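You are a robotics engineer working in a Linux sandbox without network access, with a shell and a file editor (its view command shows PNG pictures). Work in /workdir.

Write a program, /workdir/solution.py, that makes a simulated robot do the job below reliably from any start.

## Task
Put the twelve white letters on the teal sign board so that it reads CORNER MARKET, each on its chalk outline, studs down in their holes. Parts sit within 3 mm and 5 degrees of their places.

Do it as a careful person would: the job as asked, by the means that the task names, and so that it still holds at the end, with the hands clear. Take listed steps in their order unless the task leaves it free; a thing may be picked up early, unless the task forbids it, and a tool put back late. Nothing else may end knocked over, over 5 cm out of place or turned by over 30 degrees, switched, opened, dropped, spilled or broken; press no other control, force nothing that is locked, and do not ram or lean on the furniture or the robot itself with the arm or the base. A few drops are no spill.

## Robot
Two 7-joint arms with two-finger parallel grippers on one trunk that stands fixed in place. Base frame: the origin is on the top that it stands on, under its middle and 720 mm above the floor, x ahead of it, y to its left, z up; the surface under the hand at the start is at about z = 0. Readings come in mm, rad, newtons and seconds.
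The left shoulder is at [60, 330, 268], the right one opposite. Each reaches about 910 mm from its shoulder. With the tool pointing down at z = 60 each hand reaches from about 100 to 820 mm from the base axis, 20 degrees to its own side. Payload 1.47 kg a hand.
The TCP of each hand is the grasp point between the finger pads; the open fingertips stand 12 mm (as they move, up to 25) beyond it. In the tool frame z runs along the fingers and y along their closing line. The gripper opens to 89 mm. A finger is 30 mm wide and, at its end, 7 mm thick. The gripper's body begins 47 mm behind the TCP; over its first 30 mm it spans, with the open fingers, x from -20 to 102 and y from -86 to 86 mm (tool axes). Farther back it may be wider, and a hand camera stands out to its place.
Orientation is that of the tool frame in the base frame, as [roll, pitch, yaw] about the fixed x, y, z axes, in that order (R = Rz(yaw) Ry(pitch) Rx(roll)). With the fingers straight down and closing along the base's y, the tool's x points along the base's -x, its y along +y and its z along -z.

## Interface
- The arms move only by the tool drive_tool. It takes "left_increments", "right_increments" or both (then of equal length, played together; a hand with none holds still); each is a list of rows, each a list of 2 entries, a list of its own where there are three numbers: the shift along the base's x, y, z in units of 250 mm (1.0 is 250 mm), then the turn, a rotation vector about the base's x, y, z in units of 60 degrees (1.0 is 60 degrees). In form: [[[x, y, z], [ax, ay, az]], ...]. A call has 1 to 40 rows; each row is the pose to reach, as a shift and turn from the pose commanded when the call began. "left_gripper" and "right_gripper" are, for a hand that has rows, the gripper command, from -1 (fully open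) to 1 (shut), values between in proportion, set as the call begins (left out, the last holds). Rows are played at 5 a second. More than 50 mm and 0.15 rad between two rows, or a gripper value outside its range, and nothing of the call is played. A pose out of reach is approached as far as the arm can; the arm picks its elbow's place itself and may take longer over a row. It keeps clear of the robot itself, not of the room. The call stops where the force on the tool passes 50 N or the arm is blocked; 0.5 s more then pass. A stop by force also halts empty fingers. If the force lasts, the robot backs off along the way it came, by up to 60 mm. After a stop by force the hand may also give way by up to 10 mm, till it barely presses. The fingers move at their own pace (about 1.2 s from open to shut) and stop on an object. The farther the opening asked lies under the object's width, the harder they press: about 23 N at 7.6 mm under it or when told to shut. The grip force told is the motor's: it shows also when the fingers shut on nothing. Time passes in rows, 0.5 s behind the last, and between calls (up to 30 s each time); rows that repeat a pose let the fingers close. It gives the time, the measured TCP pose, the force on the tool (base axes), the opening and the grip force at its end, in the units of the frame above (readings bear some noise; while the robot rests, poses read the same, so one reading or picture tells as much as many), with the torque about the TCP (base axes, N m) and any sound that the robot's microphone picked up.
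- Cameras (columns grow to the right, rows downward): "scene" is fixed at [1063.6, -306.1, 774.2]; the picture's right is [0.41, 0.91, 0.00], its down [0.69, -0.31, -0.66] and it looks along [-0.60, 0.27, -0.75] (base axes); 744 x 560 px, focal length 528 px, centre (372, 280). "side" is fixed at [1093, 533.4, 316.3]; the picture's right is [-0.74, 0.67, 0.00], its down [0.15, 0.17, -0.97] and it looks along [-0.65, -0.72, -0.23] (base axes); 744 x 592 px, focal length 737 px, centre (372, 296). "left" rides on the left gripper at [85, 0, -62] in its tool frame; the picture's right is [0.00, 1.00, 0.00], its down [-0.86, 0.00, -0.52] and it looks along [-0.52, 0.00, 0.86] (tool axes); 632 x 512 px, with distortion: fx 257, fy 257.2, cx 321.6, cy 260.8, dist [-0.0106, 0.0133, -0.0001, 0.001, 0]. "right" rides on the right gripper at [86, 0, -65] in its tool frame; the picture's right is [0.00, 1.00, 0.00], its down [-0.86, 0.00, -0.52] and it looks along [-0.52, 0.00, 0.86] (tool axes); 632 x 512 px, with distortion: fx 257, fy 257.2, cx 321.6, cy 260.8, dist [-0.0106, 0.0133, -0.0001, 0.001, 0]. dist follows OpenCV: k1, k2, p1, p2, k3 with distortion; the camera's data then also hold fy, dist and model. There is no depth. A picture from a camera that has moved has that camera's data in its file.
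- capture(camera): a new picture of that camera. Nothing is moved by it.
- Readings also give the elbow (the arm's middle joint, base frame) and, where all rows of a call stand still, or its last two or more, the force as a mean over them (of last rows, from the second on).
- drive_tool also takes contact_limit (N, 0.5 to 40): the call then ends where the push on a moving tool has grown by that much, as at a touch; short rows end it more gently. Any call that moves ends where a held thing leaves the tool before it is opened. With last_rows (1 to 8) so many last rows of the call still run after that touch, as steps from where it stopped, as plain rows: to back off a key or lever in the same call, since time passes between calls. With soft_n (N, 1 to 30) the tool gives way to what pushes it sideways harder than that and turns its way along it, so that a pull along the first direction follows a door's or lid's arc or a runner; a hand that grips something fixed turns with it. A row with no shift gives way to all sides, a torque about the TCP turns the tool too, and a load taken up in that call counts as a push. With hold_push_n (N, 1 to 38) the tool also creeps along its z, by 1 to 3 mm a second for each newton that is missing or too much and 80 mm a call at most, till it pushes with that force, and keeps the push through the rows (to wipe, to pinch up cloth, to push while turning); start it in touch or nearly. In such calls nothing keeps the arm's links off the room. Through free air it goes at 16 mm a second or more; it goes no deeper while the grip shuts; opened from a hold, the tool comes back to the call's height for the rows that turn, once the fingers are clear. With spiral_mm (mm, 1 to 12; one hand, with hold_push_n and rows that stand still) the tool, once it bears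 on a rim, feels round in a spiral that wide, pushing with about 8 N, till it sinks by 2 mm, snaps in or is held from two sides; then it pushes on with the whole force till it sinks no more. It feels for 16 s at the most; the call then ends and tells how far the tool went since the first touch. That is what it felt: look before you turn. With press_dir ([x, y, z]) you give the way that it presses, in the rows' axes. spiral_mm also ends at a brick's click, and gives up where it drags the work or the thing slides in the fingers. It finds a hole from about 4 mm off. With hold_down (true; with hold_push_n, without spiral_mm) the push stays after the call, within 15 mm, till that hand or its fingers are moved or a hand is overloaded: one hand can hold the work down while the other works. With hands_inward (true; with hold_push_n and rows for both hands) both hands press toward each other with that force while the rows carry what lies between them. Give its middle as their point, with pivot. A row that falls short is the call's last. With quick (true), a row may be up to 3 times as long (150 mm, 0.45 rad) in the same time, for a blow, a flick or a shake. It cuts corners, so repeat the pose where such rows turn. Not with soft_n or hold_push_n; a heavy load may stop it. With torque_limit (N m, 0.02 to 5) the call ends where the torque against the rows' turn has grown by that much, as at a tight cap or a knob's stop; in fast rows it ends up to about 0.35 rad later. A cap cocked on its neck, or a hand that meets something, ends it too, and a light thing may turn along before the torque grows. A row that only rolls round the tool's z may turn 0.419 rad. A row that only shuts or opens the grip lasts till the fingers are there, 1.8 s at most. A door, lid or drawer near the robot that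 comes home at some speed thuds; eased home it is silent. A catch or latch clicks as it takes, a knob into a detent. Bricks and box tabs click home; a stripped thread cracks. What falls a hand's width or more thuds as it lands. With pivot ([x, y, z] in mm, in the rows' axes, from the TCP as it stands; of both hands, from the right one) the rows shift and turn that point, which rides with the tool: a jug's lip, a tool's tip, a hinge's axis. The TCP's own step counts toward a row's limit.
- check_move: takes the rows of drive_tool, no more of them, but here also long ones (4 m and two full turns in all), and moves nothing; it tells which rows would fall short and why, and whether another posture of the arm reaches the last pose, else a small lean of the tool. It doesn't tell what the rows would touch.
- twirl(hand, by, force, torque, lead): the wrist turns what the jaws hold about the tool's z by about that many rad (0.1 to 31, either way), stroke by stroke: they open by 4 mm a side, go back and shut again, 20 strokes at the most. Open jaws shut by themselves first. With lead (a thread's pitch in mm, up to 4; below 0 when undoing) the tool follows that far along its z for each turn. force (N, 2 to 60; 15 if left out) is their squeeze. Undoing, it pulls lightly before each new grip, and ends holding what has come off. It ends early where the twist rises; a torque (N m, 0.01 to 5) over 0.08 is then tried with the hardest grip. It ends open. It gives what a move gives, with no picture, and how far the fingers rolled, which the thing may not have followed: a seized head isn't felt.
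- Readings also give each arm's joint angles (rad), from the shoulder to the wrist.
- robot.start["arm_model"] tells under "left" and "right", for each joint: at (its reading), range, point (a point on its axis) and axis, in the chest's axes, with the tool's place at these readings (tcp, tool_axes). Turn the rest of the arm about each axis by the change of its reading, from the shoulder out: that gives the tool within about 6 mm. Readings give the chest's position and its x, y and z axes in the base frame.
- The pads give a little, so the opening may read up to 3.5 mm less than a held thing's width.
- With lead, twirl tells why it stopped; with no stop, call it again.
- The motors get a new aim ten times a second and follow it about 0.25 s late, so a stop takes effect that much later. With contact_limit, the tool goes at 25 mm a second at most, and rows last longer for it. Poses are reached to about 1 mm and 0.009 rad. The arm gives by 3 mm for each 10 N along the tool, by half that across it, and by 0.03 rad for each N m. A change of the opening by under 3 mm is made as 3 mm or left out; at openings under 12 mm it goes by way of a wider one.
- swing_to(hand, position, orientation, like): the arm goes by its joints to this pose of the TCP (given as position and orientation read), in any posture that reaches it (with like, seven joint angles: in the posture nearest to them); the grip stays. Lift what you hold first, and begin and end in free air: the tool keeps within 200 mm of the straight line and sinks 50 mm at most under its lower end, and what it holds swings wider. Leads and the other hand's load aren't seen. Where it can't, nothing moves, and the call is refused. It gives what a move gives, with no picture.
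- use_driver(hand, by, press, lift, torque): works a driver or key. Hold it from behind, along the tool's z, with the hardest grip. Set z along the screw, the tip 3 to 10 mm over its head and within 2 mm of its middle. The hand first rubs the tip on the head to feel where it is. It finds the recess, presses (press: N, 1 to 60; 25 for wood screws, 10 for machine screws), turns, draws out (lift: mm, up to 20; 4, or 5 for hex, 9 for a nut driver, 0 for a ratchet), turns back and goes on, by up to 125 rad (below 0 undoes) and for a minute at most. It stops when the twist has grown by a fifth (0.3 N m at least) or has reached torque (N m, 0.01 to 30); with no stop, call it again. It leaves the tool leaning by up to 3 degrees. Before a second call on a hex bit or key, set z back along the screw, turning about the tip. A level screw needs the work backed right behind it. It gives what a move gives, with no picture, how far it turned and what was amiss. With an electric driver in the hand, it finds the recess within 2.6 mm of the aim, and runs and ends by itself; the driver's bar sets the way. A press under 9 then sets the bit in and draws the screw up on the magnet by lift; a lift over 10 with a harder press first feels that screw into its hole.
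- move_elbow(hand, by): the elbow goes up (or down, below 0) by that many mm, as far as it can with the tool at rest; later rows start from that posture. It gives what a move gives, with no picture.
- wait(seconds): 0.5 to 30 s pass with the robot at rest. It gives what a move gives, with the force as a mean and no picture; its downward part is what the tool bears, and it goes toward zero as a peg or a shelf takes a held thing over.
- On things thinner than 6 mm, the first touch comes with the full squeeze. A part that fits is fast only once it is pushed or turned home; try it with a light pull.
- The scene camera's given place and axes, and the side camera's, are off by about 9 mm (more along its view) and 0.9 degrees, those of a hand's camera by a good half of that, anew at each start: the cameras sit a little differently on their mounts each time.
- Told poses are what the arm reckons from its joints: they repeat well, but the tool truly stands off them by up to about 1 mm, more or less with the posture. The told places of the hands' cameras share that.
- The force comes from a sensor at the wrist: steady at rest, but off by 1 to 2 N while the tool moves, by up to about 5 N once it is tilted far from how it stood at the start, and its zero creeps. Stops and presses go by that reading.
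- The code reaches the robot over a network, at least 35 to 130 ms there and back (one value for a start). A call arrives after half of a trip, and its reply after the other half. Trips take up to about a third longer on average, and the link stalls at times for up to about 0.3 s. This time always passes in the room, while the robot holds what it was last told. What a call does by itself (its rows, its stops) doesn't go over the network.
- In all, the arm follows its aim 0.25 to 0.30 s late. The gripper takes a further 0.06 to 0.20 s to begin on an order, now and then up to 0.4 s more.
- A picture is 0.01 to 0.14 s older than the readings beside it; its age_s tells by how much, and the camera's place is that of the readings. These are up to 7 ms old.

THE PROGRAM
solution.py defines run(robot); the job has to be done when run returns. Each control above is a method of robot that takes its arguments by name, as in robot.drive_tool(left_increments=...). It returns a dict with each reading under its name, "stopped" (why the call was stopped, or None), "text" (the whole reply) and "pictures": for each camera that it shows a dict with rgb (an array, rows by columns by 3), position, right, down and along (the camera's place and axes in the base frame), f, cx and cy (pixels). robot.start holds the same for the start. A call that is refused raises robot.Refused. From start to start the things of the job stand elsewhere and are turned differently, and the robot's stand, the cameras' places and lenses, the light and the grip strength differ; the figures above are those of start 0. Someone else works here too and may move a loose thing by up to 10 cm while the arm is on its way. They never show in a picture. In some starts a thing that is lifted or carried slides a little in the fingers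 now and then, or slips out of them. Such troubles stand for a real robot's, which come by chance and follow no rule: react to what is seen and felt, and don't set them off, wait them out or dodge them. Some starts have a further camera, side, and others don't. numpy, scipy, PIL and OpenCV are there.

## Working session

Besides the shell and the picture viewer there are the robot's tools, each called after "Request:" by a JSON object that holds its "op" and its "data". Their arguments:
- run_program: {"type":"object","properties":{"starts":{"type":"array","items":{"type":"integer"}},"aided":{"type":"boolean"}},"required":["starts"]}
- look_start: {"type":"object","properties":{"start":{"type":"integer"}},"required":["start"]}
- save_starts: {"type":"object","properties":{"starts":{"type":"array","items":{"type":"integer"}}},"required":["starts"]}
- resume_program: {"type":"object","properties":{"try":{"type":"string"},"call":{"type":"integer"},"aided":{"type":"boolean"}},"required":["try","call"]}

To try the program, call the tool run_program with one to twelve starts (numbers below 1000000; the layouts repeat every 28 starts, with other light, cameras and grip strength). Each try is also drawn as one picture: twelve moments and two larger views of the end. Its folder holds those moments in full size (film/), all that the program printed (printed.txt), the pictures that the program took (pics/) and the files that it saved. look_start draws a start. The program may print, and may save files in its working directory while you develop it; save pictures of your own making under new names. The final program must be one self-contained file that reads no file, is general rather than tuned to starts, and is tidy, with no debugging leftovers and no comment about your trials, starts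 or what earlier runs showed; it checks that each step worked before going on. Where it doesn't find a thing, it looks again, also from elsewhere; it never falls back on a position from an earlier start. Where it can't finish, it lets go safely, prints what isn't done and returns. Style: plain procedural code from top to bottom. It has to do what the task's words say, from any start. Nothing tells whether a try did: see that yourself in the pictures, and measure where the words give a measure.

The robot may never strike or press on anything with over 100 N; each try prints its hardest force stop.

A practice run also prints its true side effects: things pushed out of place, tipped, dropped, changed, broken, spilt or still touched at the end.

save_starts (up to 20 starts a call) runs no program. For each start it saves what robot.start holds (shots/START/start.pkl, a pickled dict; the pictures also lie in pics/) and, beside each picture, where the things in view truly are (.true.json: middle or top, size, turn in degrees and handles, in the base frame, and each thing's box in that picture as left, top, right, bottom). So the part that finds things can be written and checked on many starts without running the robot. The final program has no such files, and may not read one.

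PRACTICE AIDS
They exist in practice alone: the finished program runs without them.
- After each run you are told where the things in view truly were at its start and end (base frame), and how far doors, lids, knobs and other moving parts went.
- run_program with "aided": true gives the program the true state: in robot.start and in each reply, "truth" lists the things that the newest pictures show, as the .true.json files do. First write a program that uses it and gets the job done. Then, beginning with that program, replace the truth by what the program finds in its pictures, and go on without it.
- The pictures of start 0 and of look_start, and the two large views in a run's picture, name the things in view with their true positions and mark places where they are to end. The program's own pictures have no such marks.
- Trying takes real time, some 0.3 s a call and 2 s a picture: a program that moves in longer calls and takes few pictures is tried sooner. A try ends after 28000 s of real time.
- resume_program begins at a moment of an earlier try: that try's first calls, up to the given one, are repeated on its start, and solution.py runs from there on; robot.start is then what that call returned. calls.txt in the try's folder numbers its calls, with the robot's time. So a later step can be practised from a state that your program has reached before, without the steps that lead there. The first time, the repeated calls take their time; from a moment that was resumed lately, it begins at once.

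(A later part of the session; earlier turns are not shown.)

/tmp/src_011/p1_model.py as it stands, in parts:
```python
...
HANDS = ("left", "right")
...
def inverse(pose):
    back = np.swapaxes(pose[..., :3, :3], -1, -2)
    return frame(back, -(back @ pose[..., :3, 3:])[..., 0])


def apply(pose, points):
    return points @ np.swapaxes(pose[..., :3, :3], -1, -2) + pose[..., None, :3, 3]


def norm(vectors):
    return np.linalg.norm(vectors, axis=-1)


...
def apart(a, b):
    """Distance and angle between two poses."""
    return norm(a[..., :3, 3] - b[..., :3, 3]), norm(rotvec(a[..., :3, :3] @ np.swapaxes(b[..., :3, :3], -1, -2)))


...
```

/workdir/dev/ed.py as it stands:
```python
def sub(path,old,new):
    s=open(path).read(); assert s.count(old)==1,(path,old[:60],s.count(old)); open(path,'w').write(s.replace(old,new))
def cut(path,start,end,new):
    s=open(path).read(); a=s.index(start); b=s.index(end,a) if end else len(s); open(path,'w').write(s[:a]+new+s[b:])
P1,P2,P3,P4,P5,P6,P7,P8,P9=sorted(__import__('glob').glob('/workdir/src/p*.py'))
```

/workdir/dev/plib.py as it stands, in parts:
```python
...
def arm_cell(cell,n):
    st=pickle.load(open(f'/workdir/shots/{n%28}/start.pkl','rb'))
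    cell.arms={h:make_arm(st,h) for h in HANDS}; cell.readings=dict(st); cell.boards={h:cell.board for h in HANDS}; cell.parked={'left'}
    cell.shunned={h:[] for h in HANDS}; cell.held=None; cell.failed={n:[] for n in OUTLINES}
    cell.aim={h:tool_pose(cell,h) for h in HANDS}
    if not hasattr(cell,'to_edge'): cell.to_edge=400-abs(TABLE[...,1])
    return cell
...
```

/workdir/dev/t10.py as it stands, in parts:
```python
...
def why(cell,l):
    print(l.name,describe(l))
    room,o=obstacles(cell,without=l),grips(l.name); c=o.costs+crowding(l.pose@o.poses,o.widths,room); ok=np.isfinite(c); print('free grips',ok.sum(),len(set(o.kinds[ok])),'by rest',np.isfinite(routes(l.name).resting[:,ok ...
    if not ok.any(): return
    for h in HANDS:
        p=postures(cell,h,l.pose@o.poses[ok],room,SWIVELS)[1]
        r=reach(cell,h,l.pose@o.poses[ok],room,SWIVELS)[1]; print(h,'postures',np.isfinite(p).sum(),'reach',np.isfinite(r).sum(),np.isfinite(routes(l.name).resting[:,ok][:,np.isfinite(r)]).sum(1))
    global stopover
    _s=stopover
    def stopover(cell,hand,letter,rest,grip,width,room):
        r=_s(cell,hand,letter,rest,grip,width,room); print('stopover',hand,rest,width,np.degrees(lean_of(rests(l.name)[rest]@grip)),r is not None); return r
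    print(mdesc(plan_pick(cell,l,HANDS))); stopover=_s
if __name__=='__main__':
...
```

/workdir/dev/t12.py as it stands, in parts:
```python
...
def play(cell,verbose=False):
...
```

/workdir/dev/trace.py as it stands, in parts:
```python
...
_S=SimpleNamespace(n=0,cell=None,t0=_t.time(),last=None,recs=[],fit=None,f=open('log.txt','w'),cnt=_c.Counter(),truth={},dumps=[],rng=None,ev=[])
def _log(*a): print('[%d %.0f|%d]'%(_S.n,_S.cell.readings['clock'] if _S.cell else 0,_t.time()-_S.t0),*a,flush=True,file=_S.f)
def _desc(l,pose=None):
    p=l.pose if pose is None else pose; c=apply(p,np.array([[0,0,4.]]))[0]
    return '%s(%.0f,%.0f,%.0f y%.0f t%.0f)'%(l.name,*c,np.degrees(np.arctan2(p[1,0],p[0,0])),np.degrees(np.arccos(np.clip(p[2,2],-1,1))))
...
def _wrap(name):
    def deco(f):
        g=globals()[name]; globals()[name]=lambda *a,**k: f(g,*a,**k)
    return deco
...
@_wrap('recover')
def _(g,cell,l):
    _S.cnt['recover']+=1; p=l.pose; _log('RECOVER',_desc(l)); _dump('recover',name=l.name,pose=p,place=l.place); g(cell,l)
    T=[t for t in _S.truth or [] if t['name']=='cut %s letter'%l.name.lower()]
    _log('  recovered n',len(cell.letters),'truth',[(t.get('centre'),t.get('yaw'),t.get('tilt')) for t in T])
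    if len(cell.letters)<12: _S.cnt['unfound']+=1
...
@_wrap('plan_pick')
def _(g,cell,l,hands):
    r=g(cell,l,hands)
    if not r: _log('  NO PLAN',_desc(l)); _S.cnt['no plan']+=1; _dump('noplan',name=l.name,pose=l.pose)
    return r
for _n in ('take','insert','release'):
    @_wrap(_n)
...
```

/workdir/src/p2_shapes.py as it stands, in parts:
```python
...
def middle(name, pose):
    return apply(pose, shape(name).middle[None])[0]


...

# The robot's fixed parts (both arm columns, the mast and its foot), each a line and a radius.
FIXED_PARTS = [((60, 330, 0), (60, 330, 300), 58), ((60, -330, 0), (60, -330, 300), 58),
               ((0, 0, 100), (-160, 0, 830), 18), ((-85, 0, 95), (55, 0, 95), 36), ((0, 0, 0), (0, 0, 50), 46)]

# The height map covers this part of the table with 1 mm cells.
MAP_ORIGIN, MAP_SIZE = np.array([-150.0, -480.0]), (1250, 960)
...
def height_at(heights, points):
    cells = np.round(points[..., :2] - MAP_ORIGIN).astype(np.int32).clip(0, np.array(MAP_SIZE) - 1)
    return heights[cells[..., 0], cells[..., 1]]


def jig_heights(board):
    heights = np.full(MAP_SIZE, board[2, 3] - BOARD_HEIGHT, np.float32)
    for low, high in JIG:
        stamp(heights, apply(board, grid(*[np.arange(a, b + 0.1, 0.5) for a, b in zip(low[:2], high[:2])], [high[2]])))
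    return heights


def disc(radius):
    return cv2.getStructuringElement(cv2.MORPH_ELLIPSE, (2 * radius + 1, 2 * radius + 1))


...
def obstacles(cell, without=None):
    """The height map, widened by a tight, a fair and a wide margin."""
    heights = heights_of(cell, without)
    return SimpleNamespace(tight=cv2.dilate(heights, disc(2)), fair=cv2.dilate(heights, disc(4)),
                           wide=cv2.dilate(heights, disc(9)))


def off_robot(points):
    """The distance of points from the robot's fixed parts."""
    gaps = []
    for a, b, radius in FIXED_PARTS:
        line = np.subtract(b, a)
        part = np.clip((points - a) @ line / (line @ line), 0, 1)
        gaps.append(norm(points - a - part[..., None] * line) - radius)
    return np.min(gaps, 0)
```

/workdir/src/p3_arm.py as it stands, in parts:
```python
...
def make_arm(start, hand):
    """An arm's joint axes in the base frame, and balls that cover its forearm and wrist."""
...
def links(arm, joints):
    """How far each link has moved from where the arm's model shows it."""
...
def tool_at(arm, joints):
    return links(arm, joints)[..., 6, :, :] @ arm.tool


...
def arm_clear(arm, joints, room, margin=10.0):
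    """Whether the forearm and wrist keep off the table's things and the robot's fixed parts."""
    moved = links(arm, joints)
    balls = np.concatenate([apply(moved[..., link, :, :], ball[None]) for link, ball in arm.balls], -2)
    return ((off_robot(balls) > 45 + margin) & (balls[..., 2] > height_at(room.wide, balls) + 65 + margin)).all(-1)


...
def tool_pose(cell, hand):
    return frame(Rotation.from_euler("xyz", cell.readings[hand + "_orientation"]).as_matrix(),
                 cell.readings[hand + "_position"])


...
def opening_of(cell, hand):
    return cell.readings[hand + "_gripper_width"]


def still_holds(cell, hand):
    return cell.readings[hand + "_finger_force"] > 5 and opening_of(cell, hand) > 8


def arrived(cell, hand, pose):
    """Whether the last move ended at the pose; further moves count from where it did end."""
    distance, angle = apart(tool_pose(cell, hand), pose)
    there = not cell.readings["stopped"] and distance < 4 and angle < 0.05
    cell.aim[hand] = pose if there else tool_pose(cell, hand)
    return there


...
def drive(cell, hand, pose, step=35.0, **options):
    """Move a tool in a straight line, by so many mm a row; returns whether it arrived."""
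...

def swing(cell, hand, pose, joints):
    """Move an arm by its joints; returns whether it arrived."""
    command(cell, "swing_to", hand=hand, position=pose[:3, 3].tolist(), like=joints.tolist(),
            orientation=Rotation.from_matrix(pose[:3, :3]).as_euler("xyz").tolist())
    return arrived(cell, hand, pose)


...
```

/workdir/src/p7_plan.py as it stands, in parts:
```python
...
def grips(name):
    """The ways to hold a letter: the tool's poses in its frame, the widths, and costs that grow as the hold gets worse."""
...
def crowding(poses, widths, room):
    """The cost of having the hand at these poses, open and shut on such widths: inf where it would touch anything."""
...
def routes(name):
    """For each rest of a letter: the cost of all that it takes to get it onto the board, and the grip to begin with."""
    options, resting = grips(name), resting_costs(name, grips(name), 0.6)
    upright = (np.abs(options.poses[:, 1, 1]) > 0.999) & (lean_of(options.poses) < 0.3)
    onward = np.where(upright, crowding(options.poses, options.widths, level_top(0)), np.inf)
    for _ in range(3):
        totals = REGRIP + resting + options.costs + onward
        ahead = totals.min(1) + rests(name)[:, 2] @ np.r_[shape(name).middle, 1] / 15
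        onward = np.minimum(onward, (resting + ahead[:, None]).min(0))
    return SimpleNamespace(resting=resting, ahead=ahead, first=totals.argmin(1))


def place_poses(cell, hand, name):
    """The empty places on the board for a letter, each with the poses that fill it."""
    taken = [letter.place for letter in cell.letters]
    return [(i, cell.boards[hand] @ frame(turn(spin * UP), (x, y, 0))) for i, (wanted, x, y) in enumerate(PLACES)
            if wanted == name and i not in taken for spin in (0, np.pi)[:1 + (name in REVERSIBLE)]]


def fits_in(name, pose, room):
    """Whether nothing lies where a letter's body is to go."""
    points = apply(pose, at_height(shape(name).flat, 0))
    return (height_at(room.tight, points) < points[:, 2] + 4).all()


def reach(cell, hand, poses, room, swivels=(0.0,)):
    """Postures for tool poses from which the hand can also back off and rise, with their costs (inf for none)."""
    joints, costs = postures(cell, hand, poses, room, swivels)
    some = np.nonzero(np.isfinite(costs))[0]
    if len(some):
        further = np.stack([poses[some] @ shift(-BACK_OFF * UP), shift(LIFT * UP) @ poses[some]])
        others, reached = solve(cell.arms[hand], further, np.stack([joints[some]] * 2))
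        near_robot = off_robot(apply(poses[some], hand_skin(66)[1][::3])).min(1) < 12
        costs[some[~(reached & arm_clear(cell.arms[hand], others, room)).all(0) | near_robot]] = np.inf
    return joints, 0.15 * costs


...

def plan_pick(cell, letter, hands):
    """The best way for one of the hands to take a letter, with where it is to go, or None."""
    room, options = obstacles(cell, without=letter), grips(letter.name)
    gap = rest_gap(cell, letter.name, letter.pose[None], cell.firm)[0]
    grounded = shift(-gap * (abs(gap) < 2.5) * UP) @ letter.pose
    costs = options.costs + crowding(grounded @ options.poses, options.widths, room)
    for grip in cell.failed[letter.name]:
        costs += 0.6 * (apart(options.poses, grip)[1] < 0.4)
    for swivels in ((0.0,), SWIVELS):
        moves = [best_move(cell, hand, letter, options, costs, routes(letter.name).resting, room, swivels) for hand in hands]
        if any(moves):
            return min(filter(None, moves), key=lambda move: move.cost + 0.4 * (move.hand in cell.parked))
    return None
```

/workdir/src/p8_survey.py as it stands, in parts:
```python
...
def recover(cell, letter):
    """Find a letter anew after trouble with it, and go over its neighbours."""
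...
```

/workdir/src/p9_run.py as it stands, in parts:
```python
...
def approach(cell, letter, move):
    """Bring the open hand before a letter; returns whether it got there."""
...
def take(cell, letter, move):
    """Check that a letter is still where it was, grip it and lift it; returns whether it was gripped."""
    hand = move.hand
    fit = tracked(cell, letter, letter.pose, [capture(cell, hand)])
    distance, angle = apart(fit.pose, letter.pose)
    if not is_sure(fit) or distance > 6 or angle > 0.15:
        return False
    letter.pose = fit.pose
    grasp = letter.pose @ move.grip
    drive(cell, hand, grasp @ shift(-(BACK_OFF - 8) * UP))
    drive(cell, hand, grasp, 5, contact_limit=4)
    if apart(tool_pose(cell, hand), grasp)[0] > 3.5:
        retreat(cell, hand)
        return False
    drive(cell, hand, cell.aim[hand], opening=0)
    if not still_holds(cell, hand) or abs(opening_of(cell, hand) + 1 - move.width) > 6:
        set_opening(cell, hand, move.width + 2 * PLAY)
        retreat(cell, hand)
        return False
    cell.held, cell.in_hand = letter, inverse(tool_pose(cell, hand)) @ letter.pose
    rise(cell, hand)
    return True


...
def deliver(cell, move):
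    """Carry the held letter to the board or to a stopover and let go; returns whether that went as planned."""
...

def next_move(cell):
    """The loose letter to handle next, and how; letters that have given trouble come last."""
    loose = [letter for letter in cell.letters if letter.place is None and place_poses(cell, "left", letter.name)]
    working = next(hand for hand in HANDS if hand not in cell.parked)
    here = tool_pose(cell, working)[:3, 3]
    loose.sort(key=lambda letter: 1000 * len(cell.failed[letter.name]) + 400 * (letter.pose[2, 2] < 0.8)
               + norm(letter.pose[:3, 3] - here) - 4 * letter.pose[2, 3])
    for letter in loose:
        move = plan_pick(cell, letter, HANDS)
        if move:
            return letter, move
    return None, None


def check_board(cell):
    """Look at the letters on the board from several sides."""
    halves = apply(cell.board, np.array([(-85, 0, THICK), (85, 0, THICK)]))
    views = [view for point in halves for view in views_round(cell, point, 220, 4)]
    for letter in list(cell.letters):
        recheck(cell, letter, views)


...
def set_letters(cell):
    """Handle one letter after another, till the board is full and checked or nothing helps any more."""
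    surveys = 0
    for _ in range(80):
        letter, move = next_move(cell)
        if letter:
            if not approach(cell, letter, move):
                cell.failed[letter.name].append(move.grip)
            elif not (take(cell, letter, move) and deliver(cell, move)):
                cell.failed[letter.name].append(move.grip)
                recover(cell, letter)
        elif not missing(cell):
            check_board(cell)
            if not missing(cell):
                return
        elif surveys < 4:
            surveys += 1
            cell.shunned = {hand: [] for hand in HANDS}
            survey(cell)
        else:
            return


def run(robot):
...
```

```bash
cd /workdir && for s in 8 13; do echo == $s; grep -v "track \|lower \|drift\|held True\|press 8" runs/013_start$s/log.txt | cut -c1-170 | awk '{k=$3 substr($4,1,2); if (k==last && $3=="TAKE") {n++; if (n>1) next} else n=0; last=k; print}' | head -90; done; grep -c "NO PLAN" runs/013*/log.txt
```

```text
== 8
[29 90|103] cal left [405.4  36.   26.6] yaw -0.03 mount [-3.4  2.5 11.3] [ 0.   0.4 -0.2] neutral 0.03
[29 90|103] cal right [404.9  35.9  25.1] yaw -0.07 mount [  0.2  -1.5 -10.8] [-0.1 -0.4 -0.9] neutral 0.08
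[29 90|103] SURVEY
[29 90|179] rescan [405.1  36. ] inf n 12 gone [] new ['R(675,37,29 y124 t0)106/0.63', 'O(127,-91,13 y71 t25)124/0.69', 'R(294,-153,13 y104 t1)76/0.55', 'R(218,-107,14 y2
[29 90|189] TAKE E(573,-201,30 y90 t0) lean 0 right w56 c0.6 -> 10 lean 0
[33 143|281] TAKE C(402,-113,31 y180 t1) lean 1 right w56 c0.8 -> 0 lean 0
[37 173|354] TAKE T(487,-114,30 y90 t1) lean 1 right w56 c0.8 -> 11 lean 0
[41 201|431] TAKE R(218,-107,14 y27 t0) lean 0 right w56 c1.1 -> 5 lean 0
[43 222|460]   FORCED DROP 3
[43 226|464]   PUT BACK holds False 0.0 21.1
[43 227|465] RECOVER R(279,-8,89 y176 t0)
[47 235|478] rescan [281.3  -9.3] 110 n 12 gone [] new ['R(275,-26,38 y156 t21)168/0.74'] doubts []
[47 235|478]   recovered n 12 truth [([294.0, -152.0, 14.0], 104.0, 0), ([675.0, 37.0, 30.0], 124.0, 0), ([276.0, -26.0, 39.0], 156.0, 22)]
[47 235|483] TAKE O(127,-91,13 y71 t25) lean 10 left w56 c1.8 -> 1 lean 15
[49 264|515]   FORCED DROP 0
[49 268|519]   PUT BACK holds False 0.0 22.4
[49 269|520] RECOVER O(473,-6,91 y180 t0)
[53 278|534] rescan [473.   -6.2] 110 n 12 gone [] new ['O(473,-4,31 y0 t0)175/0.78'] doubts []
[53 278|534]   recovered n 12 truth [([473.0, -4.0, 30.0], -180.0, 0)]
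[53 278|540] TAKE A(444,-318,12 y-90 t13) lean 13 right w56 c1.0 -> 7 lean 0
[55 305|570]   FORCED DROP 1
[55 308|575]   PUT BACK holds False 0.0 20.0
[55 310|577] RECOVER A(471,76,89 y-180 t0)
[59 320|592] rescan [471.3  78.9] 110 n 12 gone [] new ['A(435,80,37 y148 t14)176/0.78'] doubts []
[59 320|592]   recovered n 12 truth [([436.0, 80.0, 38.0], 148.0, 14)]
[59 320|592] TAKE E(746,161,13 y71 t21) lean 6 left w64 c3.4 -> 4 lean 15
[61 343|619]   FORCED DROP 3
[61 346|624]   PUT BACK holds False 0.0 20.7
[61 348|626] RECOVER E(329,-5,91 y180 t0)
[65 359|641] rescan [330.5  -5.2] 110 n 12 gone [] new ['E(390,37,41 y-156 t179)204/0.80'] doubts []
[65 359|641]   recovered n 12 truth [([318.0, 76.0, 30.0], -180.0, 0), ([389.0, 37.0, 40.0], -156.0, 180)]
[65 359|648] TAKE M(646,-286,13 y2 t15) lean 15 right w52 c0.7 -> 6 lean 0
[67 393|688]    glide joints differ [-0.4  0.1  0.6 -0.  -0.4  0.1  0.2]
[69 404|739] TAKE N(744,-148,14 y-125 t17) lean 19 right w56 c5.8 -> [405.5 237.4] lean 20
[71 426|769]   FORCED DROP 2
[71 429|774]   PUT BACK holds False 0.0 18.1
[71 430|776] RECOVER N(573,46,93 y-140 t18)
[75 442|792] rescan [574.3  46. ] 110 n 12 gone [] new ['N(611,16,32 y-157 t7)185/0.78'] doubts []
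[75 442|792]   recovered n 12 truth [([611.0, 16.0, 33.0], 23.0, 7)]
[75 442|798] TAKE K(724,-234,19 y-179 t38) lean 10 right w56 c5.9 -> [403.3 232.5] lean 32
[79 476|857] TAKE K(407,232,13 y-121 t18) lean 10 right w56 c5.0 -> [406.2 230.8] lean 10
== 13
[29 88|99] cal left [406.   36.   26.4] yaw -0.02 mount [-0.8  3.8  5.1] [ 0.3 -0.1  0.2] neutral 0.05
[29 88|99] cal right [406.5  36.   25.7] yaw -0.19 mount [ 3.7  2.3 -5.4] [0.1 0.1 0.2] neutral 0.07
[29 88|99] SURVEY
[29 88|165] rescan [406.3  36. ] inf n 12 gone [] new ['A(329,-225,11 y-7 t13)116/0.70', 'C(403,-113,30 y180 t1)102/0.62', 'R(273,-116,15 y-40 t0)98/0.62', 'O(134,-100,15
[29 88|186] TAKE K(661,-202,30 y180 t0) lean 0 right w56 c0.4 -> 9 lean 0
[33 141|273] TAKE C(403,-113,30 y180 t1) lean 1 right w56 c0.8 -> 0 lean 0
[37 167|338] TAKE T(489,-114,30 y90 t0) lean 0 right w56 c0.8 -> 11 lean 0
[41 195|407] TAKE R(273,-116,15 y-40 t0) lean 0 right w56 c0.8 -> 5 lean 0
[43 212|429]   replan right w56 c0.4 -> 2 lean 1
[43 218|440]   FORCED DROP 2
[43 222|445]   PUT BACK holds False 0.0 20.3
[43 223|447] RECOVER R(425,-6,90 y180 t0)
[47 232|460] rescan [426.9  -6.5] 110 n 12 gone [] new ['R(419,-17,38 y167 t21)159/0.76'] doubts []
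[47 232|460]   recovered n 12 truth [([719.0, -275.0, 14.0], 43.0, 0), ([760.0, 55.0, 23.0], -144.0, 90), ([417.0, -17.0, 39.0], 167.0, 22)]
[47 232|465] TAKE E(575,-202,30 y90 t0) lean 0 right w56 c0.7 -> 4 lean 0
[49 251|492]   replan right w56 c0.2 -> 10 lean 1
[51 266|543] TAKE O(134,-100,15 y119 t2) lean 2 right w56 c1.0 -> 1 lean 0
[55 295|611] TAKE N(660,-114,31 y180 t1) lean 14 right w56 c5.5 -> [406.  238.6] lean 10
[59 323|657] TAKE N(407,238,13 y-179 t17) lean 10 right w56 c5.0 -> [406.  238.6] lean 10
[88 457|895]   STOP drive_tool stopped in row 5 (right hand): the held thing left the tool; the commanded pose is now the measured one
[88 458|895]   PUT BACK holds False 36.8 2.1
[88 460|897] RECOVER N(407,238,73 y-179 t16)
[92 470|915] rescan [408.5 236.7] 110 n 12 gone [] new ['N(366,232,23 y-155 t90)115/0.50'] doubts []
[92 470|915]   recovered n 12 truth [([365.0, 232.0, 23.0], 152.0, 90)]
[92 470|916] TAKE E(697,182,14 y-126 t22) lean 22 left w56 c0.6 -> 4 lean 0
[96 498|994] TAKE A(329,-225,11 y-7 t13) lean 13 left w56 c1.3 -> 7 lean 0
[98 515|1017]   replan left w56 c5.0 -> [488.7 240.7] lean 13
[98 518|1023]   FORCED DROP 3
[98 522|1027]   PUT BACK holds False 0.0 22.0
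[98 523|1028] RECOVER A(475,-39,92 y-27 t10)
[102 535|1043] rescan [473.9 -42.4] 110 n 12 gone [] new ['A(458,-89,34 y-0 t14)119/0.68'] doubts []
[102 535|1043]   recovered n 12 truth [([457.0, -89.0, 34.0], 0.0, 14)]
[102 535|1051] TAKE M(518,-282,14 y72 t15) lean 15 right w56 c1.0 -> 6 lean 0
[106 574|1100] TAKE R(418,-17,39 y167 t21) lean 21 right w56 c1.3 -> 8 lean 0
[108 584|1121]   replan right w56 c0.1 -> 5 lean 1
[110 595|1142] TAKE A(458,-89,34 y-0 t14) lean 14 right w56 c1.1 -> 7 lean 0
[112 610|1165]   FORCED DROP 3
[112 614|1169]   PUT BACK holds False 0.0 21.4
[112 615|1170] RECOVER A(466,-11,91 y-85 t7)
[116 625|1181] rescan [463.1 -11.4] 110 n 12 gone [] new ['A(386,-38,39 y-38 t180)179/0.75'] doubts []
[116 625|1181]   recovered n 12 truth [([385.0, -38.0, 40.0], -38.0, 180)]
[116 625|1182] TAKE R(720,-276,14 y43 t0) lean 0 right w56 c1.5 -> 8 lean 0
[118 645|1202]   FORCED DROP 1
[118 648|1205]   PUT BACK holds False 0.0 21.7
[118 650|1206] RECOVER R(418,77,90 y180 t0)
[122 658|1217] rescan [420.4  75.8] 110 n 12 gone [] new ['R(435,62,38 y165 t21)161/0.74'] doubts []
[122 658|1217]   recovered n 12 truth [([433.0, 62.0, 39.0], 165.0, 22), ([760.0, 55.0, 23.0], -144.0, 90), ([280.0, -5.0, 30.0], 180.0, 0)]
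[122 658|1218] TAKE N(366,232,23 y-155 t90) lean 30 right w56 c6.6 -> [348.9 234.7] lean 48
[126 684|1246] TAKE N(348,236,12 y-29 t16) lean 10 left w56 c5.0 -> [368.3 237.9] lean 10
[167 881|1502]   STOP drive_tool stopped in row 5 (left hand): the held thing left the tool; the commanded pose is now the measured one
[167 883|1502]   PUT BACK holds False 29.4 1.3
[167 885|1503] RECOVER N(395,251,75 y91 t16)
[171 893|1515] rescan [393.7 249.6] 110 n 12 gone [] new ['N(382,292,14 y-93 t16)158/0.73'] doubts []
[171 893|1515]   recovered n 12 truth [([381.0, 293.0, 14.0], -93.0, 16)]
[171 893|1515] TAKE R(435,62,38 y165 t21) lean 21 left w56 c1.5 -> 8 lean 0
[175 916|1561] TAKE N(382,292,14 y-93 t16) lean 14 left w46 c5.1 -> [379.4 247. ] lean 14
[179 938|1587] TAKE N(377,249,14 y-149 t16) lean 14 left w46 c4.9 -> [373.  250.6] lean 14
[212 1097|1795]   PUT BACK holds False 45.4 0.1
[212 1098|1797] RECOVER N(385,249,75 y91 t16)
[216 1110|1826] rescan [384.3 248. ] 110 n 11 gone [] new [] doubts [[433, 363], [378, 121], [487, 311], [408, 118], [409, 379], [463, 355], [429, 340]]
[216 1110|1845]   fallen N(395,264,17 y64 t6)-102/0.03
[219 1138|1878] rescan [432.8 362.6] 35 n 11 gone [] new [] doubts []
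[222 1146|1891] rescan [378.1 120.5] 35 n 11 gone [] new [] doubts [[405, 97]]
[224 1153|1904]   STOP swing_to stopped (left hand): the held thing left the tool; the commanded pose is now the measured one
[225 1157|1906] rescan [487.  311.2] 35 n 11 gone [] new [] doubts []
[228 1163|1913] rescan [407.6 117.5] 35 n 11 gone [] new [] doubts []
[231 1170|1919] rescan [408.8 379. ] 35 n 11 gone [] new [] doubts []
[234 1176|1926] rescan [462.7 355.3] 35 n 11 gone [] new [] doubts []
[237 1182|1933] rescan [428.7 340.4] 35 n 11 gone [] new [] doubts []
[237 1182|1933]   recovered n 11 truth [([464.0, 170.0, -706.0], -51.0, 180)]
[237 1182|1933] TAKE A(386,-38,39 y-38 t180) lean 45 left w49 c17.0 -> [514.8 232.5] lean 48
[241 1209|1971] TAKE A(511,235,28 y60 t90) lean 47 left w49 c8.5 -> [515.5 232.4] lean 49
[241 1209|1971]   swing_over NONE left [451.  257.7  87. ] lean 47 from [0.34, 1.26, -0.38, 0.56, 0.27, 2.19, -0.54] to [0.14, 0.2, -0.01, 3.01, -0.08, -0.89, 2.7]
[241 1219|1978]    glide joints differ [ 2.6 -0.4 -2.6  0.   0.1  0.  -0.2]
[243 1234|1994]    glide joints differ [ 1.  -0.3 -1.   0.  -0.1  0.2 -0.1]
[245 1241|2003] TAKE A(519,239,12 y-60 t13) lean 13 left w56 c1.4 -> 7 lean 0
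[249 1268|2069] TAKE R(761,54,23 y-142 t89) lean 36 left w56 c11.4 -> [633.7 242.3] lean 30
[251 1281|2092]    glide joints differ [ 0.6 -0.2 -0.7 -0.   0.5  0.1 -0.3]
[253 1290|2103] TAKE R(629,239,20 y178 t90) lean 60 left w56 c4.3 -> 2 lean 30
[257 1313|2145] SURVEY
[276 1363|2203] rescan [406.3  36. ] inf n 11 gone [] new [] doubts [[-28, -326], [-28, 316], [561, 411], [813, 392], [132, -412], [154, 374], [46, -416], [696, 403], [30
[279 1377|2215] rescan [560.8 410.7] 35 n 11 gone [] new [] doubts []
[282 1385|2223] rescan [812.6 392.3] 35 n 11 gone [] new [] doubts []
[285 1397|2234] rescan [ 131.6 -412.2] 35 n 11 gone [] new [] doubts []
[285 1397|2234]   swing_over NONE right [203.4 311.3 121.5] lean 26 from [-1.78, -0.25, -0.07, 2.78, 0.21, 1.22, -2.74] to [1.21, 0.8, 0.0, 1.23, 0.49, 1.21, -0.52]
[285 1412|2244]    glide joints differ [-0.4  0.1  0.7  0.  -0.6 -0.1  0.3]
[288 1420|2252] rescan [154.3 373.8] 35 n 11 gone [] new [] doubts []
[291 1428|2259] rescan [695.7 403.3] 35 n 11 gone [] new [] doubts []
[294 1434|2267] rescan [305.   27.6] 35 n 11 gone [] new [] doubts [[346, 70], [308, 14], [303, 47]]
[297 1443|2274] rescan [781.4 406.9] 35 n 11 gone [] new [] doubts []
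runs/013_start1/log.txt:0
runs/013_start13/log.txt:0
runs/013_start25/log.txt:0
runs/013_start4/log.txt:0
runs/013_start6/log.txt:0
runs/013_start7/log.txt:0
runs/013_start8/log.txt:0
runs/013_start9/log.txt:0
```

```bash
cd /workdir && for s in 4; do echo == $s; grep -v "lower \|drift\|held True\|press 8" runs/013_start$s/log.txt | cut -c1-250 | grep -n -A6 "TAKE R(9\|TAKE R(10" | head -70; done; grep -h "REFUSED\|SHORT" runs/01[1-3]*/log.txt | cut -c1-260 | head -40
```

```text
== 4
30:[62 355|803] TAKE R(99,155,20 y-164 t28) lean 49 right w56 c3.9 -> 8 lean 30
31-[62 361|809]   REFUSED swing_to it found no way there; nothing moved [134. 199.  77.] now [0.33, 0.28, 0.0, 1.49, 0.18, 1.61, -0.71] to [1.25, 1.16, 0.01, 0.77, 0.36, 1.98, -2.06]
32-[62 361|809]   swing_over SHORT right [134.3 198.5  76.7] lean 49 from [-0.6, -0.6, -0.0, 2.19, -0.0, 1.25, 0.65] to [1.25, 1.16, 0.01, 0.77, 0.36, 1.98, -2.06] off [ 381.9 -324.3  214.7] [ -34.1  -41.9 -117.8] [0.33, 0.28, 0.0, 1.49, 0.18, 1.61, -0.
33-[62 367|816]    glide joints differ [-0.2  0.   0.5  0.  -0.4 -0.   0.2]
34-[63 367|817]   track R 1 [-1.4  0.2  0.7] [-2.3  0.3  0.3] 157/0.80
35-[63 371|820]   take FAILED
36-[63 371|820] RECOVER R(97,156,21 y-164 t31)
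--
73:[99 572|1137] TAKE R(97,155,20 y-164 t29) lean 49 right w56 c5.1 -> 8 lean 30
74-[99 582|1144]   REFUSED swing_to it found no way there; nothing moved [134. 199.  76.] now [0.3, 0.29, 0.04, 1.47, 0.18, 1.63, 0.34] to [1.25, 1.18, 0.01, 0.73, 0.37, 2.0, -2.06]
75-[99 582|1144]   swing_over SHORT right [133.9 198.9  75.7] lean 49 from [-0.62, -0.6, 0.01, 2.2, 0.01, 1.25, 2.74] to [1.25, 1.18, 0.01, 0.73, 0.37, 2.0, -2.06] off [ 384.3 -323.7  217.4] [ 79.3  40.5 150.6] [0.3, 0.29, 0.04, 1.47, 0.18, 1.63, 0.34]
76-[99 590|1150]    glide joints differ [-0.3  0.1  0.7  0.  -0.5 -0.   0.2]
77-[100 590|1150]   track R 1 [ 0.2 -0.   0.6] [-2.  -0.5  0.4] 148/0.80
78-[100 593|1152]   take FAILED
79-[100 593|1152] RECOVER R(98,156,20 y-164 t31)
--
84:[104 605|1166] TAKE R(97,155,20 y-164 t29) lean 49 right w56 c4.5 -> 8 lean 30
85-[104 609|1168]   REFUSED swing_to it found no way there; nothing moved [134. 199.  76.] now [0.98, 0.22, 0.03, 2.15, 0.75, 0.97, -2.66] to [1.25, 1.18, 0.01, 0.73, 0.36, 2.0, -2.06]
86-[104 609|1168]   swing_over NONE right [133.6 198.8  75.7] lean 49 from [0.98, 0.22, 0.03, 2.15, 0.75, 0.97, -2.66] to [1.25, 1.18, 0.01, 0.73, 0.36, 2.0, -2.06]
87-[105 611|1171]   track R 1 [0.4 0.2 0.8] [-2.6 -0.2  0.1] 161/0.81
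88-[105 614|1173]   take FAILED
89-[105 614|1173] RECOVER R(98,156,20 y-165 t31)
90-[109 625|1186] rescan [100.4 158.1] 110 n 12 gone [] new ['R(97,155,20 y-164 t29)135/0.71'] doubts []
--
112:[129 776|1390] TAKE R(97,155,20 y-164 t29) lean 49 right w56 c5.1 -> 8 lean 30
113-[129 776|1390]   REFUSED swing_to it found no way there; nothing moved [134. 199.  76.] now [0.8, 0.04, 0.08, 2.41, 0.01, 0.7, -2.26] to [1.25, 1.18, 0.01, 0.73, 0.36, 2.01, -2.06]
114-[129 776|1390]   swing_over NONE right [133.8 198.9  76. ] lean 49 from [0.8, 0.04, 0.08, 2.41, 0.01, 0.7, -2.26] to [1.25, 1.18, 0.01, 0.73, 0.36, 2.01, -2.06]
115-[130 780|1394]   track R 1 [ 0.7 -0.1  0.9] [-3.1 -0.8  0.4] 143/0.78
116-[130 783|1396]   take FAILED
117-[130 783|1396] RECOVER R(98,156,21 y-164 t32)
118-[134 794|1410] rescan [100.8 158.1] 110 n 12 gone [] new ['R(97,156,19 y-164 t29)138/0.72'] doubts []
--
120:[134 794|1410] TAKE R(97,156,19 y-164 t29) lean 49 right w56 c5.6 -> 8 lean 30
121-[134 798|1413]   REFUSED swing_to it found no way there; nothing moved [134. 199.  76.] now [0.97, 0.22, 0.04, 2.15, 0.75, 0.98, -2.66] to [1.25, 1.17, 0.01, 0.75, 0.36, 2.0, -2.07]
122-[134 798|1413]   swing_over NONE right [133.5 198.8  75.7] lean 49 from [0.97, 0.22, 0.04, 2.15, 0.75, 0.98, -2.66] to [1.25, 1.17, 0.01, 0.75, 0.36, 2.0, -2.07]
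123-[135 800|1415]   track R 1 [ 0.4 -0.1  1.3] [-2.5 -0.3  0.2] 162/0.81
124-[135 803|1417]   take FAILED
125-[135 803|1417] RECOVER R(98,156,21 y-164 t31)
126-[139 814|1430] rescan [100.4 158.1] 110 n 12 gone [] new ['R(97,155,20 y-164 t29)138/0.72'] doubts []
--
128:[139 814|1431] TAKE R(97,155,20 y-164 t29) lean 22 right w40 c6.6 -> [ 255.6 -169.7] lean 38
129-[140 821|1437]   track R 1 [ 0.3 -0.   1.3] [-0.6 -1.4  0.7] 131/0.80
130-[141 832|1454]    glide joints differ [ 0.5 -0.  -0.5  0.  -0.  -0.   0. ]
131-[143 840|1465]   track R 1 [ 1.   0.9 -0.2] [ 1.5 -1.5 -0.2] 132/0.76
132-[143 840|1465] TAKE R(254,-167,14 y-122 t17) lean 17 left w56 c0.9 -> 8 lean 0
133-[144 848|1472]   track R 1 [-0.8 -1.7  0.8] [-1.4  0.9 -0.6] 158/0.76
134-[147 866|1507]   track R 1 [-0.1  0.1  0.2] [-0.1 -0.3  0.1] 162/0.77
[68 384|687]   glide SHORT right [ 39.1 177.8  77.6] lean 0 from [0.42, 0.33, 0.54, 2.06, -0.24, 0.81, -2.04] to [1.61, 0.33, -0.0, 2.08, 0.0, 0.72, -2.61] off [ 76.  -23.6  26.2] [ -0.8   0.2 -14.5] [0.66, 0.34, 0.83, 2.12, -0.33, 0.82, -2.28]
[335 1557|2393]   REFUSED swing_to it found no way there; nothing moved [231. -58. 111.] now [1.12, -0.46, 0.06, 2.86, -0.65, 0.47, 2.55] to [1.39, 0.33, -0.0, 2.0, -0.47, 1.31, 2.41]
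[335 1560|2394]   glide SHORT left [231.4 -57.8 111.3] lean 37 from [1.12, -0.46, 0.06, 2.86, -0.65, 0.47, 2.55] to [1.39, 0.33, -0.0, 2.0, -0.47, 1.31, 2.41] off [-1.   5.1  2.2] [-3.1 -0.3 -0.3] [1.2, 0.28, 0.19, 2.06, -0.52, 1.26, 2.46]
[422 1826|2665]   REFUSED swing_to it found no way there; nothing moved [232. -58. 111.] now [1.12, -0.46, 0.06, 2.86, -0.65, 0.48, 2.55] to [1.39, 0.33, -0.0, 2.0, -0.47, 1.31, 2.41]
[422 1828|2667]   glide SHORT left [231.7 -57.7 111.3] lean 37 from [1.12, -0.46, 0.06, 2.86, -0.65, 0.48, 2.55] to [1.39, 0.33, -0.0, 2.0, -0.47, 1.31, 2.41] off [-1.2  5.8  2.2] [-3.4 -0.2 -0.2] [1.2, 0.28, 0.2, 2.07, -0.52, 1.26, 2.46]
[48 248|460]   REFUSED swing_to it found no way there; nothing moved [121. 176.  91.] now [0.45, -0.14, -0.02, 2.13, -0.01, 1.0, 1.41] to [1.45, 0.31, -0.0, 2.06, 0.01, 0.76, 2.13]
[48 248|460]   swing_over SHORT right [121.2 176.4  90.9] lean 0 from [-0.59, -0.6, -0.01, 2.2, -0.01, 1.25, 0.69] to [1.45, 0.31, -0.0, 2.06, 0.01, 0.76, 2.13] off [ 363.  -314.5  173. ] [  4.3  -7.5 -16.8] [0.45, -0.14, -0.02, 2.13, -0.01, 1.0, 1.41]
[48 254|466]   glide SHORT right [121.2 176.4  90.9] lean 0 from [0.45, -0.14, -0.02, 2.13, -0.01, 1.0, 1.41] to [1.45, 0.31, -0.0, 2.06, 0.01, 0.76, 2.13] off [ 12.8 -10.3   6.6] [ 0.6  0.1 -0.6] [0.95, 0.31, 0.49, 2.1, -0.19, 0.77, 2.26]
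[62 361|809]   REFUSED swing_to it found no way there; nothing moved [134. 199.  77.] now [0.33, 0.28, 0.0, 1.49, 0.18, 1.61, -0.71] to [1.25, 1.16, 0.01, 0.77, 0.36, 1.98, -2.06]
[62 361|809]   swing_over SHORT right [134.3 198.5  76.7] lean 49 from [-0.6, -0.6, -0.0, 2.19, -0.0, 1.25, 0.65] to [1.25, 1.16, 0.01, 0.77, 0.36, 1.98, -2.06] off [ 381.9 -324.3  214.7] [ -34.1  -41.9 -117.8] [0.33, 0.28, 0.0, 1.49, 0.18, 1.61, -0.71]
[63 375|824]   REFUSED swing_to it found no way there; nothing moved [ 89. 133. 177.] now [0.69, -0.3, 0.03, 1.9, 0.01, 1.3, -1.62] to [1.63, 0.08, -0.0, 2.11, -0.32, 1.03, -0.57]
[63 375|824]   swing_over SHORT right [ 89.4 133.1 177.1] lean 16 from [1.1, 1.31, 0.52, 0.55, -0.04, 2.07, -1.88] to [1.63, 0.08, -0.0, 2.11, -0.32, 1.03, -0.57] off [ 300.7 -170.8  232.6] [11.5  5.5 -0.3] [0.69, -0.3, 0.03, 1.9, 0.01, 1.3, -1.62]
[99 582|1144]   REFUSED swing_to it found no way there; nothing moved [134. 199.  76.] now [0.3, 0.29, 0.04, 1.47, 0.18, 1.63, 0.34] to [1.25, 1.18, 0.01, 0.73, 0.37, 2.0, -2.06]
[99 582|1144]   swing_over SHORT right [133.9 198.9  75.7] lean 49 from [-0.62, -0.6, 0.01, 2.2, 0.01, 1.25, 2.74] to [1.25, 1.18, 0.01, 0.73, 0.37, 2.0, -2.06] off [ 384.3 -323.7  217.4] [ 79.3  40.5 150.6] [0.3, 0.29, 0.04, 1.47, 0.18, 1.63, 0.34]
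[104 609|1168]   REFUSED swing_to it found no way there; nothing moved [134. 199.  76.] now [0.98, 0.22, 0.03, 2.15, 0.75, 0.97, -2.66] to [1.25, 1.18, 0.01, 0.73, 0.36, 2.0, -2.06]
[129 776|1390]   REFUSED swing_to it found no way there; nothing moved [134. 199.  76.] now [0.8, 0.04, 0.08, 2.41, 0.01, 0.7, -2.26] to [1.25, 1.18, 0.01, 0.73, 0.36, 2.01, -2.06]
[134 798|1413]   REFUSED swing_to it found no way there; nothing moved [134. 199.  76.] now [0.97, 0.22, 0.04, 2.15, 0.75, 0.98, -2.66] to [1.25, 1.17, 0.01, 0.75, 0.36, 2.0, -2.07]
```

```bash
cd /workdir && export OPENBLAS_NUM_THREADS=1 && cat > /tmp/q1.py <<'E'
exec(open('/workdir/dev/plib.py').read())
st=pickle.load(open('/workdir/shots/4/start.pkl','rb')); A={h:make_arm(st,h) for h in HANDS}
S=[('B','right',[0.66, 0.34, 0.83, 2.12, -0.33, 0.82, -2.28]),('B','left',[1.2, 0.28, 0.19, 2.06, -0.52, 1.26, 2.46]),('B','right',[0.95, 0.31, 0.49, 2.1, -0.19, 0.77, 2.26]),('ok','right',[1.1, 1.31, 0.52, 0.55, -0.04, 2.07, -1.88]),
('R','right',[1.25, 1.16, 0.01, 0.77, 0.36, 1.98, -2.06]),('R','left',[1.39, 0.33, -0.0, 2.0, -0.47, 1.31, 2.41]),('R','right',[1.45, 0.31, -0.0, 2.06, 0.01, 0.76, 2.13]),('R','right',[1.63, 0.08, -0.0, 2.11, -0.32, 1.03, -0.57]),('ok','right',[0.98, 0.22, 0.03, 2.15, 0.75, 0.97, -2.66]),('ok','left',[1.12, -0.46, 0.06, 2.86, -0.65, 0.47, 2.55])]
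for t,h,j in S:
    a=A[h]; m=links(a,np.array(j)); P=np.array([apply(m[max(i-1,0)],a.point[i][None])[0] for i in range(7)])
    balls=np.concatenate([apply(m[l],b[None]) for l,b in a.balls]); T=tool_at(a,np.array(j))
    print(t,h,'elbow',P[3].round(),'w5',P[4].round(),'w6',P[5].round(),'w7',P[6].round(),'tcp',T[:3,3].round(),'off',off_robot(balls).min().round(),'axis',norm(balls[:,:2]).round().astype(int))
print(A['right'].point,A['right'].range)
E
python3 /tmp/q1.py
```

```text
B right elbow [ 140. -219.  533.] w5 [127.  81. 351.] w6 [127.  81. 351.] w7 [117. 157. 254.] tcp [115. 156. 104.] off 125.0 axis [151 141 137 138 146 159 176 195 217 196 196 196]
B left elbow [ 98. 205. 536.] w5 [145. -93. 355.] w6 [145. -93. 355.] w7 [ 179. -119.  239.] tcp [232. -55. 115.] off 127.0 axis [172 155 142 133 131 135 145 159 177 214 214 217]
B right elbow [ 118. -207.  533.] w5 [134.  87. 342.] w6 [134.  87. 342.] w7 [134. 164. 245.] tcp [133. 165.  96.] off 124.0 axis [160 147 138 134 136 144 157 173 192 212 212 212]
ok right elbow [171. -56. 300.] w5 [278. 279. 291.] w6 [278. 279. 291.] w7 [223. 286. 181.] tcp [145. 204.  82.] off 118.0 axis [394 362 331 303 277 254 236 223 217 378 411 445]
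R right elbow [151. -55. 337.] w5 [259. 276. 289.] w6 [259. 276. 289.] w7 [215. 279. 174.] tcp [137. 199.  75.] off 112.0 axis [378 345 312 281 251 224 199 180 167 367 401 435]
R left elbow [ 86. 188. 528.] w5 [ 140. -109.  349.] w6 [ 140. -109.  349.] w7 [ 178. -129.  233.] tcp [232. -57. 113.] off 112.0 axis [178 157 140 127 120 119 125 138 155 220 222 228]
R right elbow [  77. -192.  531.] w5 [112. 100. 340.] w6 [112. 100. 340.] w7 [122. 177. 244.] tcp [121. 179.  94.] off 107.0 axis [151 131 115 104  99 103 113 129 148 215 214 214]
R right elbow [  56. -255.  556.] w5 [ 36.  69. 420.] w6 [ 36.  69. 420.] w7 [ 46. 139. 319.] tcp [ 87. 133. 175.] off 99.0 axis [ 78  53  41  51  76 105 135 166 198 146 144 144]
ok right elbow [ 123. -234.  543.] w5 [279.  16. 351.] w6 [279.  16. 351.] w7 [290.  83. 248.] tcp [215. 123. 125.] off 271.0 axis [279 264 251 241 234 229 228 231 237 310 329 349]
ok left elbow [ 21. 403. 554.] w5 [137. 140. 354.] w6 [137. 140. 354.] w7 [163.  47. 277.] tcp [224.  18. 143.] off 131.0 axis [196 207 221 237 255 275 296 317 340 163 149 137]
[[  60.1 -330.1  268.1]
 [  60.1 -330.1  268.1]
 [ -34.  -199.5  513. ]
 [  13.  -207.   535. ]
 [ 344.5 -322.8  531.5]
 [ 344.5 -322.8  531.5]
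 [ 414.  -353.6  434.5]] [[-3.05  3.05]
 [-2.02  2.06]
 [-3.05  3.05]
 [-0.05  3.16]
 [-3.05  3.05]
 [-1.66  3.11]
 [-3.05  3.05]]
```

```bash
cd /workdir && export OPENBLAS_NUM_THREADS=1 && cat > /tmp/e1.py <<'E'
exec(open('/workdir/dev/ed.py').read())
sub(P2,'''# The robot's fixed parts (both arm columns, the mast and its foot), each a line and a radius.
FIXED_PARTS = [((60, 330, 0), (60, 330, 300), 58), ((60, -330, 0), (60, -330, 300), 58),
               ((0, 0, 100), (-160, 0, 830), 18), ((-85, 0, 95), (55, 0, 95), 36), ((0, 0, 0), (0, 0, 50), 46)]
''','''# The robot's fixed parts (the mast, its foot and both arm columns), each a line and a radius.
MAST = ((0, 0, 100), (-160, 0, 830), 18)
FIXED_PARTS = (MAST, ((-85, 0, 95), (55, 0, 95), 36), ((0, 0, 0), (0, 0, 50), 46),
               ((60, 330, 0), (60, 330, 300), 58), ((60, -330, 0), (60, -330, 300), 58))
''')
sub(P2,'def off_robot(points):','def off_robot(points, parts=FIXED_PARTS):')
sub(P2,'    for a, b, radius in FIXED_PARTS:\n        line','    for a, b, radius in parts:\n        line')
sub(P3,'''    return ((off_robot(balls) > 45 + margin) & (balls[..., 2] > height_at(room.wide, balls) + 65 + margin)).all(-1)
''','''    gaps = np.minimum(off_robot(balls) - 45, balls[..., 2] - height_at(room.wide, balls) - 65)
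    return (gaps > margin).all(-1) & (off_robot(balls[..., :-3, :], [MAST]) > 116 + margin).all(-1)
''')
sub(P3,'''    return cell.readings[hand + "_finger_force"] > 5 and opening_of(cell, hand) > 8
''','''    """Whether the fingers are shut on something; a grip that has gone slack is shut anew first."""
    for _ in range(3):
        if cell.readings[hand + "_finger_force"] < 5 and opening_of(cell, hand) > 8:
            drive(cell, hand, cell.aim[hand], opening=0)
    return opening_of(cell, hand) > 8
''')
s=open(P3).read(); a=s.index('def still_holds'); b=s.index('def arrived'); blk=s[a:b]; s=s[:a]+s[b:]; s=s.replace('def swing(cell',blk+'def swing(cell'); open(P3,'w').write(s)
sub(P7,'''    return SimpleNamespace(resting=resting, ahead=ahead, first=totals.argmin(1))''','''    return SimpleNamespace(upright=upright, resting=resting, ahead=ahead, first=totals.argmin(1))''')
sub(P7,'''def reach(cell, hand''','''def has_room(cell, letter):
    """Whether an empty place on the board can take a letter now, fingers included."""
    room, options, upright = obstacles(cell, without=letter), grips(letter.name), routes(letter.name).upright
    return any(np.isfinite(crowding(pose @ options.poses[upright], options.widths[upright], room)).any()
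               for _, pose in place_poses(cell, "left", letter.name) if fits_in(letter.name, pose, room))


def reach(cell, hand''')
sub(P9,'''    if apart(tool_pose(cell, hand), grasp)[0] > 3.5:
        retreat''','''    if apart(tool_pose(cell, hand), grasp)[0] > 3.5:
        if not cell.readings["stopped"]:
            cell.shunned[hand].append(grasp)
        retreat''')
cut(P9,'def next_move(cell):','def check_board','''def on_board(cell, letter):
    """Whether a letter lies on the board or so near it that it may be in the way there."""
    return (np.abs(middle(letter.name, inverse(cell.board) @ letter.pose)[:2]) < (185, 115)).all()


def next_move(cell):
    """The loose letter to handle next, and how: first those in the way, last those that have given trouble."""
    loose = [letter for letter in cell.letters if letter.place is None]
    here = tool_pose(cell, min(HANDS, key=cell.parked.__contains__))[:3, 3]
    loose.sort(key=lambda letter: 1000 * len(cell.failed[letter.name]) - 5500 * on_board(cell, letter)
               + 400 * (letter.pose[2, 2] < 0.8) + norm(letter.pose[:3, 3] - here) - 4 * letter.pose[2, 3])
    for letter in loose:
        move = (on_board(cell, letter) or has_room(cell, letter)) and plan_pick(cell, letter)
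        if move:
            return letter, move
    return None, None


def handle(cell, letter, move):
    """Carry out a move, and look for the letter if that goes wrong; returns whether it has brought the letter on."""
    before = letter.pose
    if not approach(cell, letter, move):
        return False
    if not (take(cell, letter, move) and deliver(cell, move)):
        recover(cell, letter)
        return False
    return letter.place is not None or apart(before, letter.pose)[0] > 60 or before[2, :3] @ letter.pose[2, :3] < 0.95


''')
sub(P9,'''            if not approach(cell, letter, move):
                cell.failed[letter.name].append(move.grip)
            elif not (take(cell, letter, move) and deliver(cell, move)):
                cell.failed[letter.name].append(move.grip)
                recover(cell, letter)
''','''            if not handle(cell, letter, move):
                cell.failed[letter.name].append(move.grip)
''')
sub(P7,'def plan_pick(cell, letter, hands):','def plan_pick(cell, letter):')
sub(P7,'room, swivels) for hand in hands]','room, swivels) for hand in HANDS]')
sub('/workdir/dev/trace.py','''def _(g,cell,l,hands):
    r=g(cell,l,hands)''','''def _(g,cell,l):
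    r=g(cell,l)''')
sub('/workdir/dev/trace.py','''for _n in ('take','insert','release'):''','''@_wrap('has_room')
def _(g,cell,l):
    r=g(cell,l)
    if not r: _log('  NO ROOM',_desc(l)); _S.cnt['no room']+=1
    return r
@_wrap('still_holds')
def _(g,cell,h):
    w,f=opening_of(cell,h),cell.readings[h+'_finger_force']; r=g(cell,h)
    if f<5 and w>8: _log('  slack',w,f,'->',opening_of(cell,h),cell.readings[h+'_finger_force'])
    return r
for _n in ('take','insert','release'):''')
sub('/workdir/dev/t10.py','plan_pick(cell,l,HANDS)','plan_pick(cell,l)')
E
python3 /tmp/e1.py && rm -f /tmp/grips.pkl && cat >> dev/plib.py <<'E'
def cell_from_dump(run,i=0):
    import zlib
    D=pickle.load(open(f'/workdir/runs/{run}/recs.pkl','rb')); d=D['dumps'][i]; board=d['board']
    cell=SimpleNamespace(board=board,ground=jig_heights(board),letters=[SimpleNamespace(name=a,pose=p,place=k) for a,p,k in d['letters']],to_edge=d['to_edge'],dump=d)
    cell.clutter=np.frombuffer(zlib.decompress(d['clutter']),np.float16).reshape(MAP_SIZE).astype(np.float32); cell.firm=cv2.erode(cell.ground,disc(3))
    return arm_cell(cell,int(run.split('start')[1]))
E
cat > dev/t13.py <<'E'
exec(open('/workdir/dev/t12.py').read().split("def one")[0])
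def one(n):
    t0=time.time(); r=play(cell_from_dump(n) if '_' in n else arm_cell(pickle.load(open(f'dev/cell_{n}.pkl','rb')),int(n))); return '%s t%d moves %d bad %d %s\n    %s'%(n,time.time()-t0,*r[:3],'\n    '.join(r[3]))
if __name__=='__main__':
    from multiprocessing import Pool
    cv2.setNumThreads(1)
    for o in Pool(2).imap(one,sys.argv[1].split(',')): print(o,flush=True)
E
python3 -c "exec(open('dev/plib.py').read())" && timeout 560 python3 dev/t13.py 013_start4,013_start1,013_start6,013_start7,013_start8,013_start9,013_start13,013_start25
```

```text
013_start4 t13 moves 17 bad 0 []
    T(496,-261,t128)l L27 w12 c13.6>(607,233) L22 D13D12
    T(617,245,t89)l L22 w12 c7.5>(613,251) L59 D16
    E(795,18,t89)l L30 w56 c10.6>(637,241) L30 D15
    E(564,237,t89)l L29 w56 c5.7>(556,235) L41 D13
    E(670,-297,t90)r L45 w56 c6.5>(253,-165) L26 D19
013_start1 t13 moves 16 bad 0 []
    R(698,169,t18)l L16 w39 c5.5>(634,237) L17 D5
    O(38,178,t179)l L30 w55 c18.1>(366,237) L30 D21
    O(366,237,t179)l L60 w55 c12.6>(357,232) L30 D21
    E(790,-13,t179)r L29 w29 c14.9>(261,-171) L60 D20D20
013_start6 t13 moves 17 bad 0 []
    R(802,95,t179)l L15 w56 c15.9>(635,239) L15 D11
    R(635,239,t179)l L30 w56 c12.7>(632,248) L60 D21D21
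    R(632,244,t89)l L30 w56 c6.1>(630,249) L42 D14
    T(707,-263,t179)r L0 w56 c18.5>(258,-170) L0 D22
    T(258,-170,t179)r L30 w13 c14.2>(259,-172) L60 D21
013_start7 t9 moves 13 bad 0 []
    R(737,-164,t0)r L15 w39 c6.0>(255,-169) L17 D22
013_start8 t10 moves 13 bad 0 []
    E(746,160,t20)l L5 w63 c6.2>(636,236) L6 D12D12
013_start9 t11 moves 15 bad 0 []
    K(639,-274,t15)r L27 w44 c8.3>(250,-169) L15 D18
    E(544,186,t90)l L30 w56 c5.8>(541,235) L41 D14
    E(570,-274,t90)r L30 w56 c6.3>(254,-163) L41 D16
013_start13 t10 moves 14 bad 0 []
    R(761,54,t89)l L36 w56 c11.5>(629,242) L30 D11
    R(629,238,t89)l L45 w56 c5.7>(627,243) L28 D14
013_start25 t15 moves 20 bad 0 []
    A(176,-111,t179)l L0 w56 c20.1>(365,233) L0 D19
    A(363,235,t179)l L30 w48 c17.1>(374,237) L61 D15D14
    A(370,237,t89)r L61 w48 c8.5>(412,238) L34 D14D14
    N(762,-108,t179)l L44 w45 c15.2>(634,244) L45 D21
    N(515,236,t89)l L44 w45 c6.4>(521,237) L36 D12D12
    K(771,-199,t178)r L15 w56 c16.7>(256,-168) L15 D13D13
    K(410,240,t179)l L59 w56 c11.9>(418,244) L30 D13D13
    K(415,240,t89)l L29 w56 c6.3>(415,244) L46 D16
```

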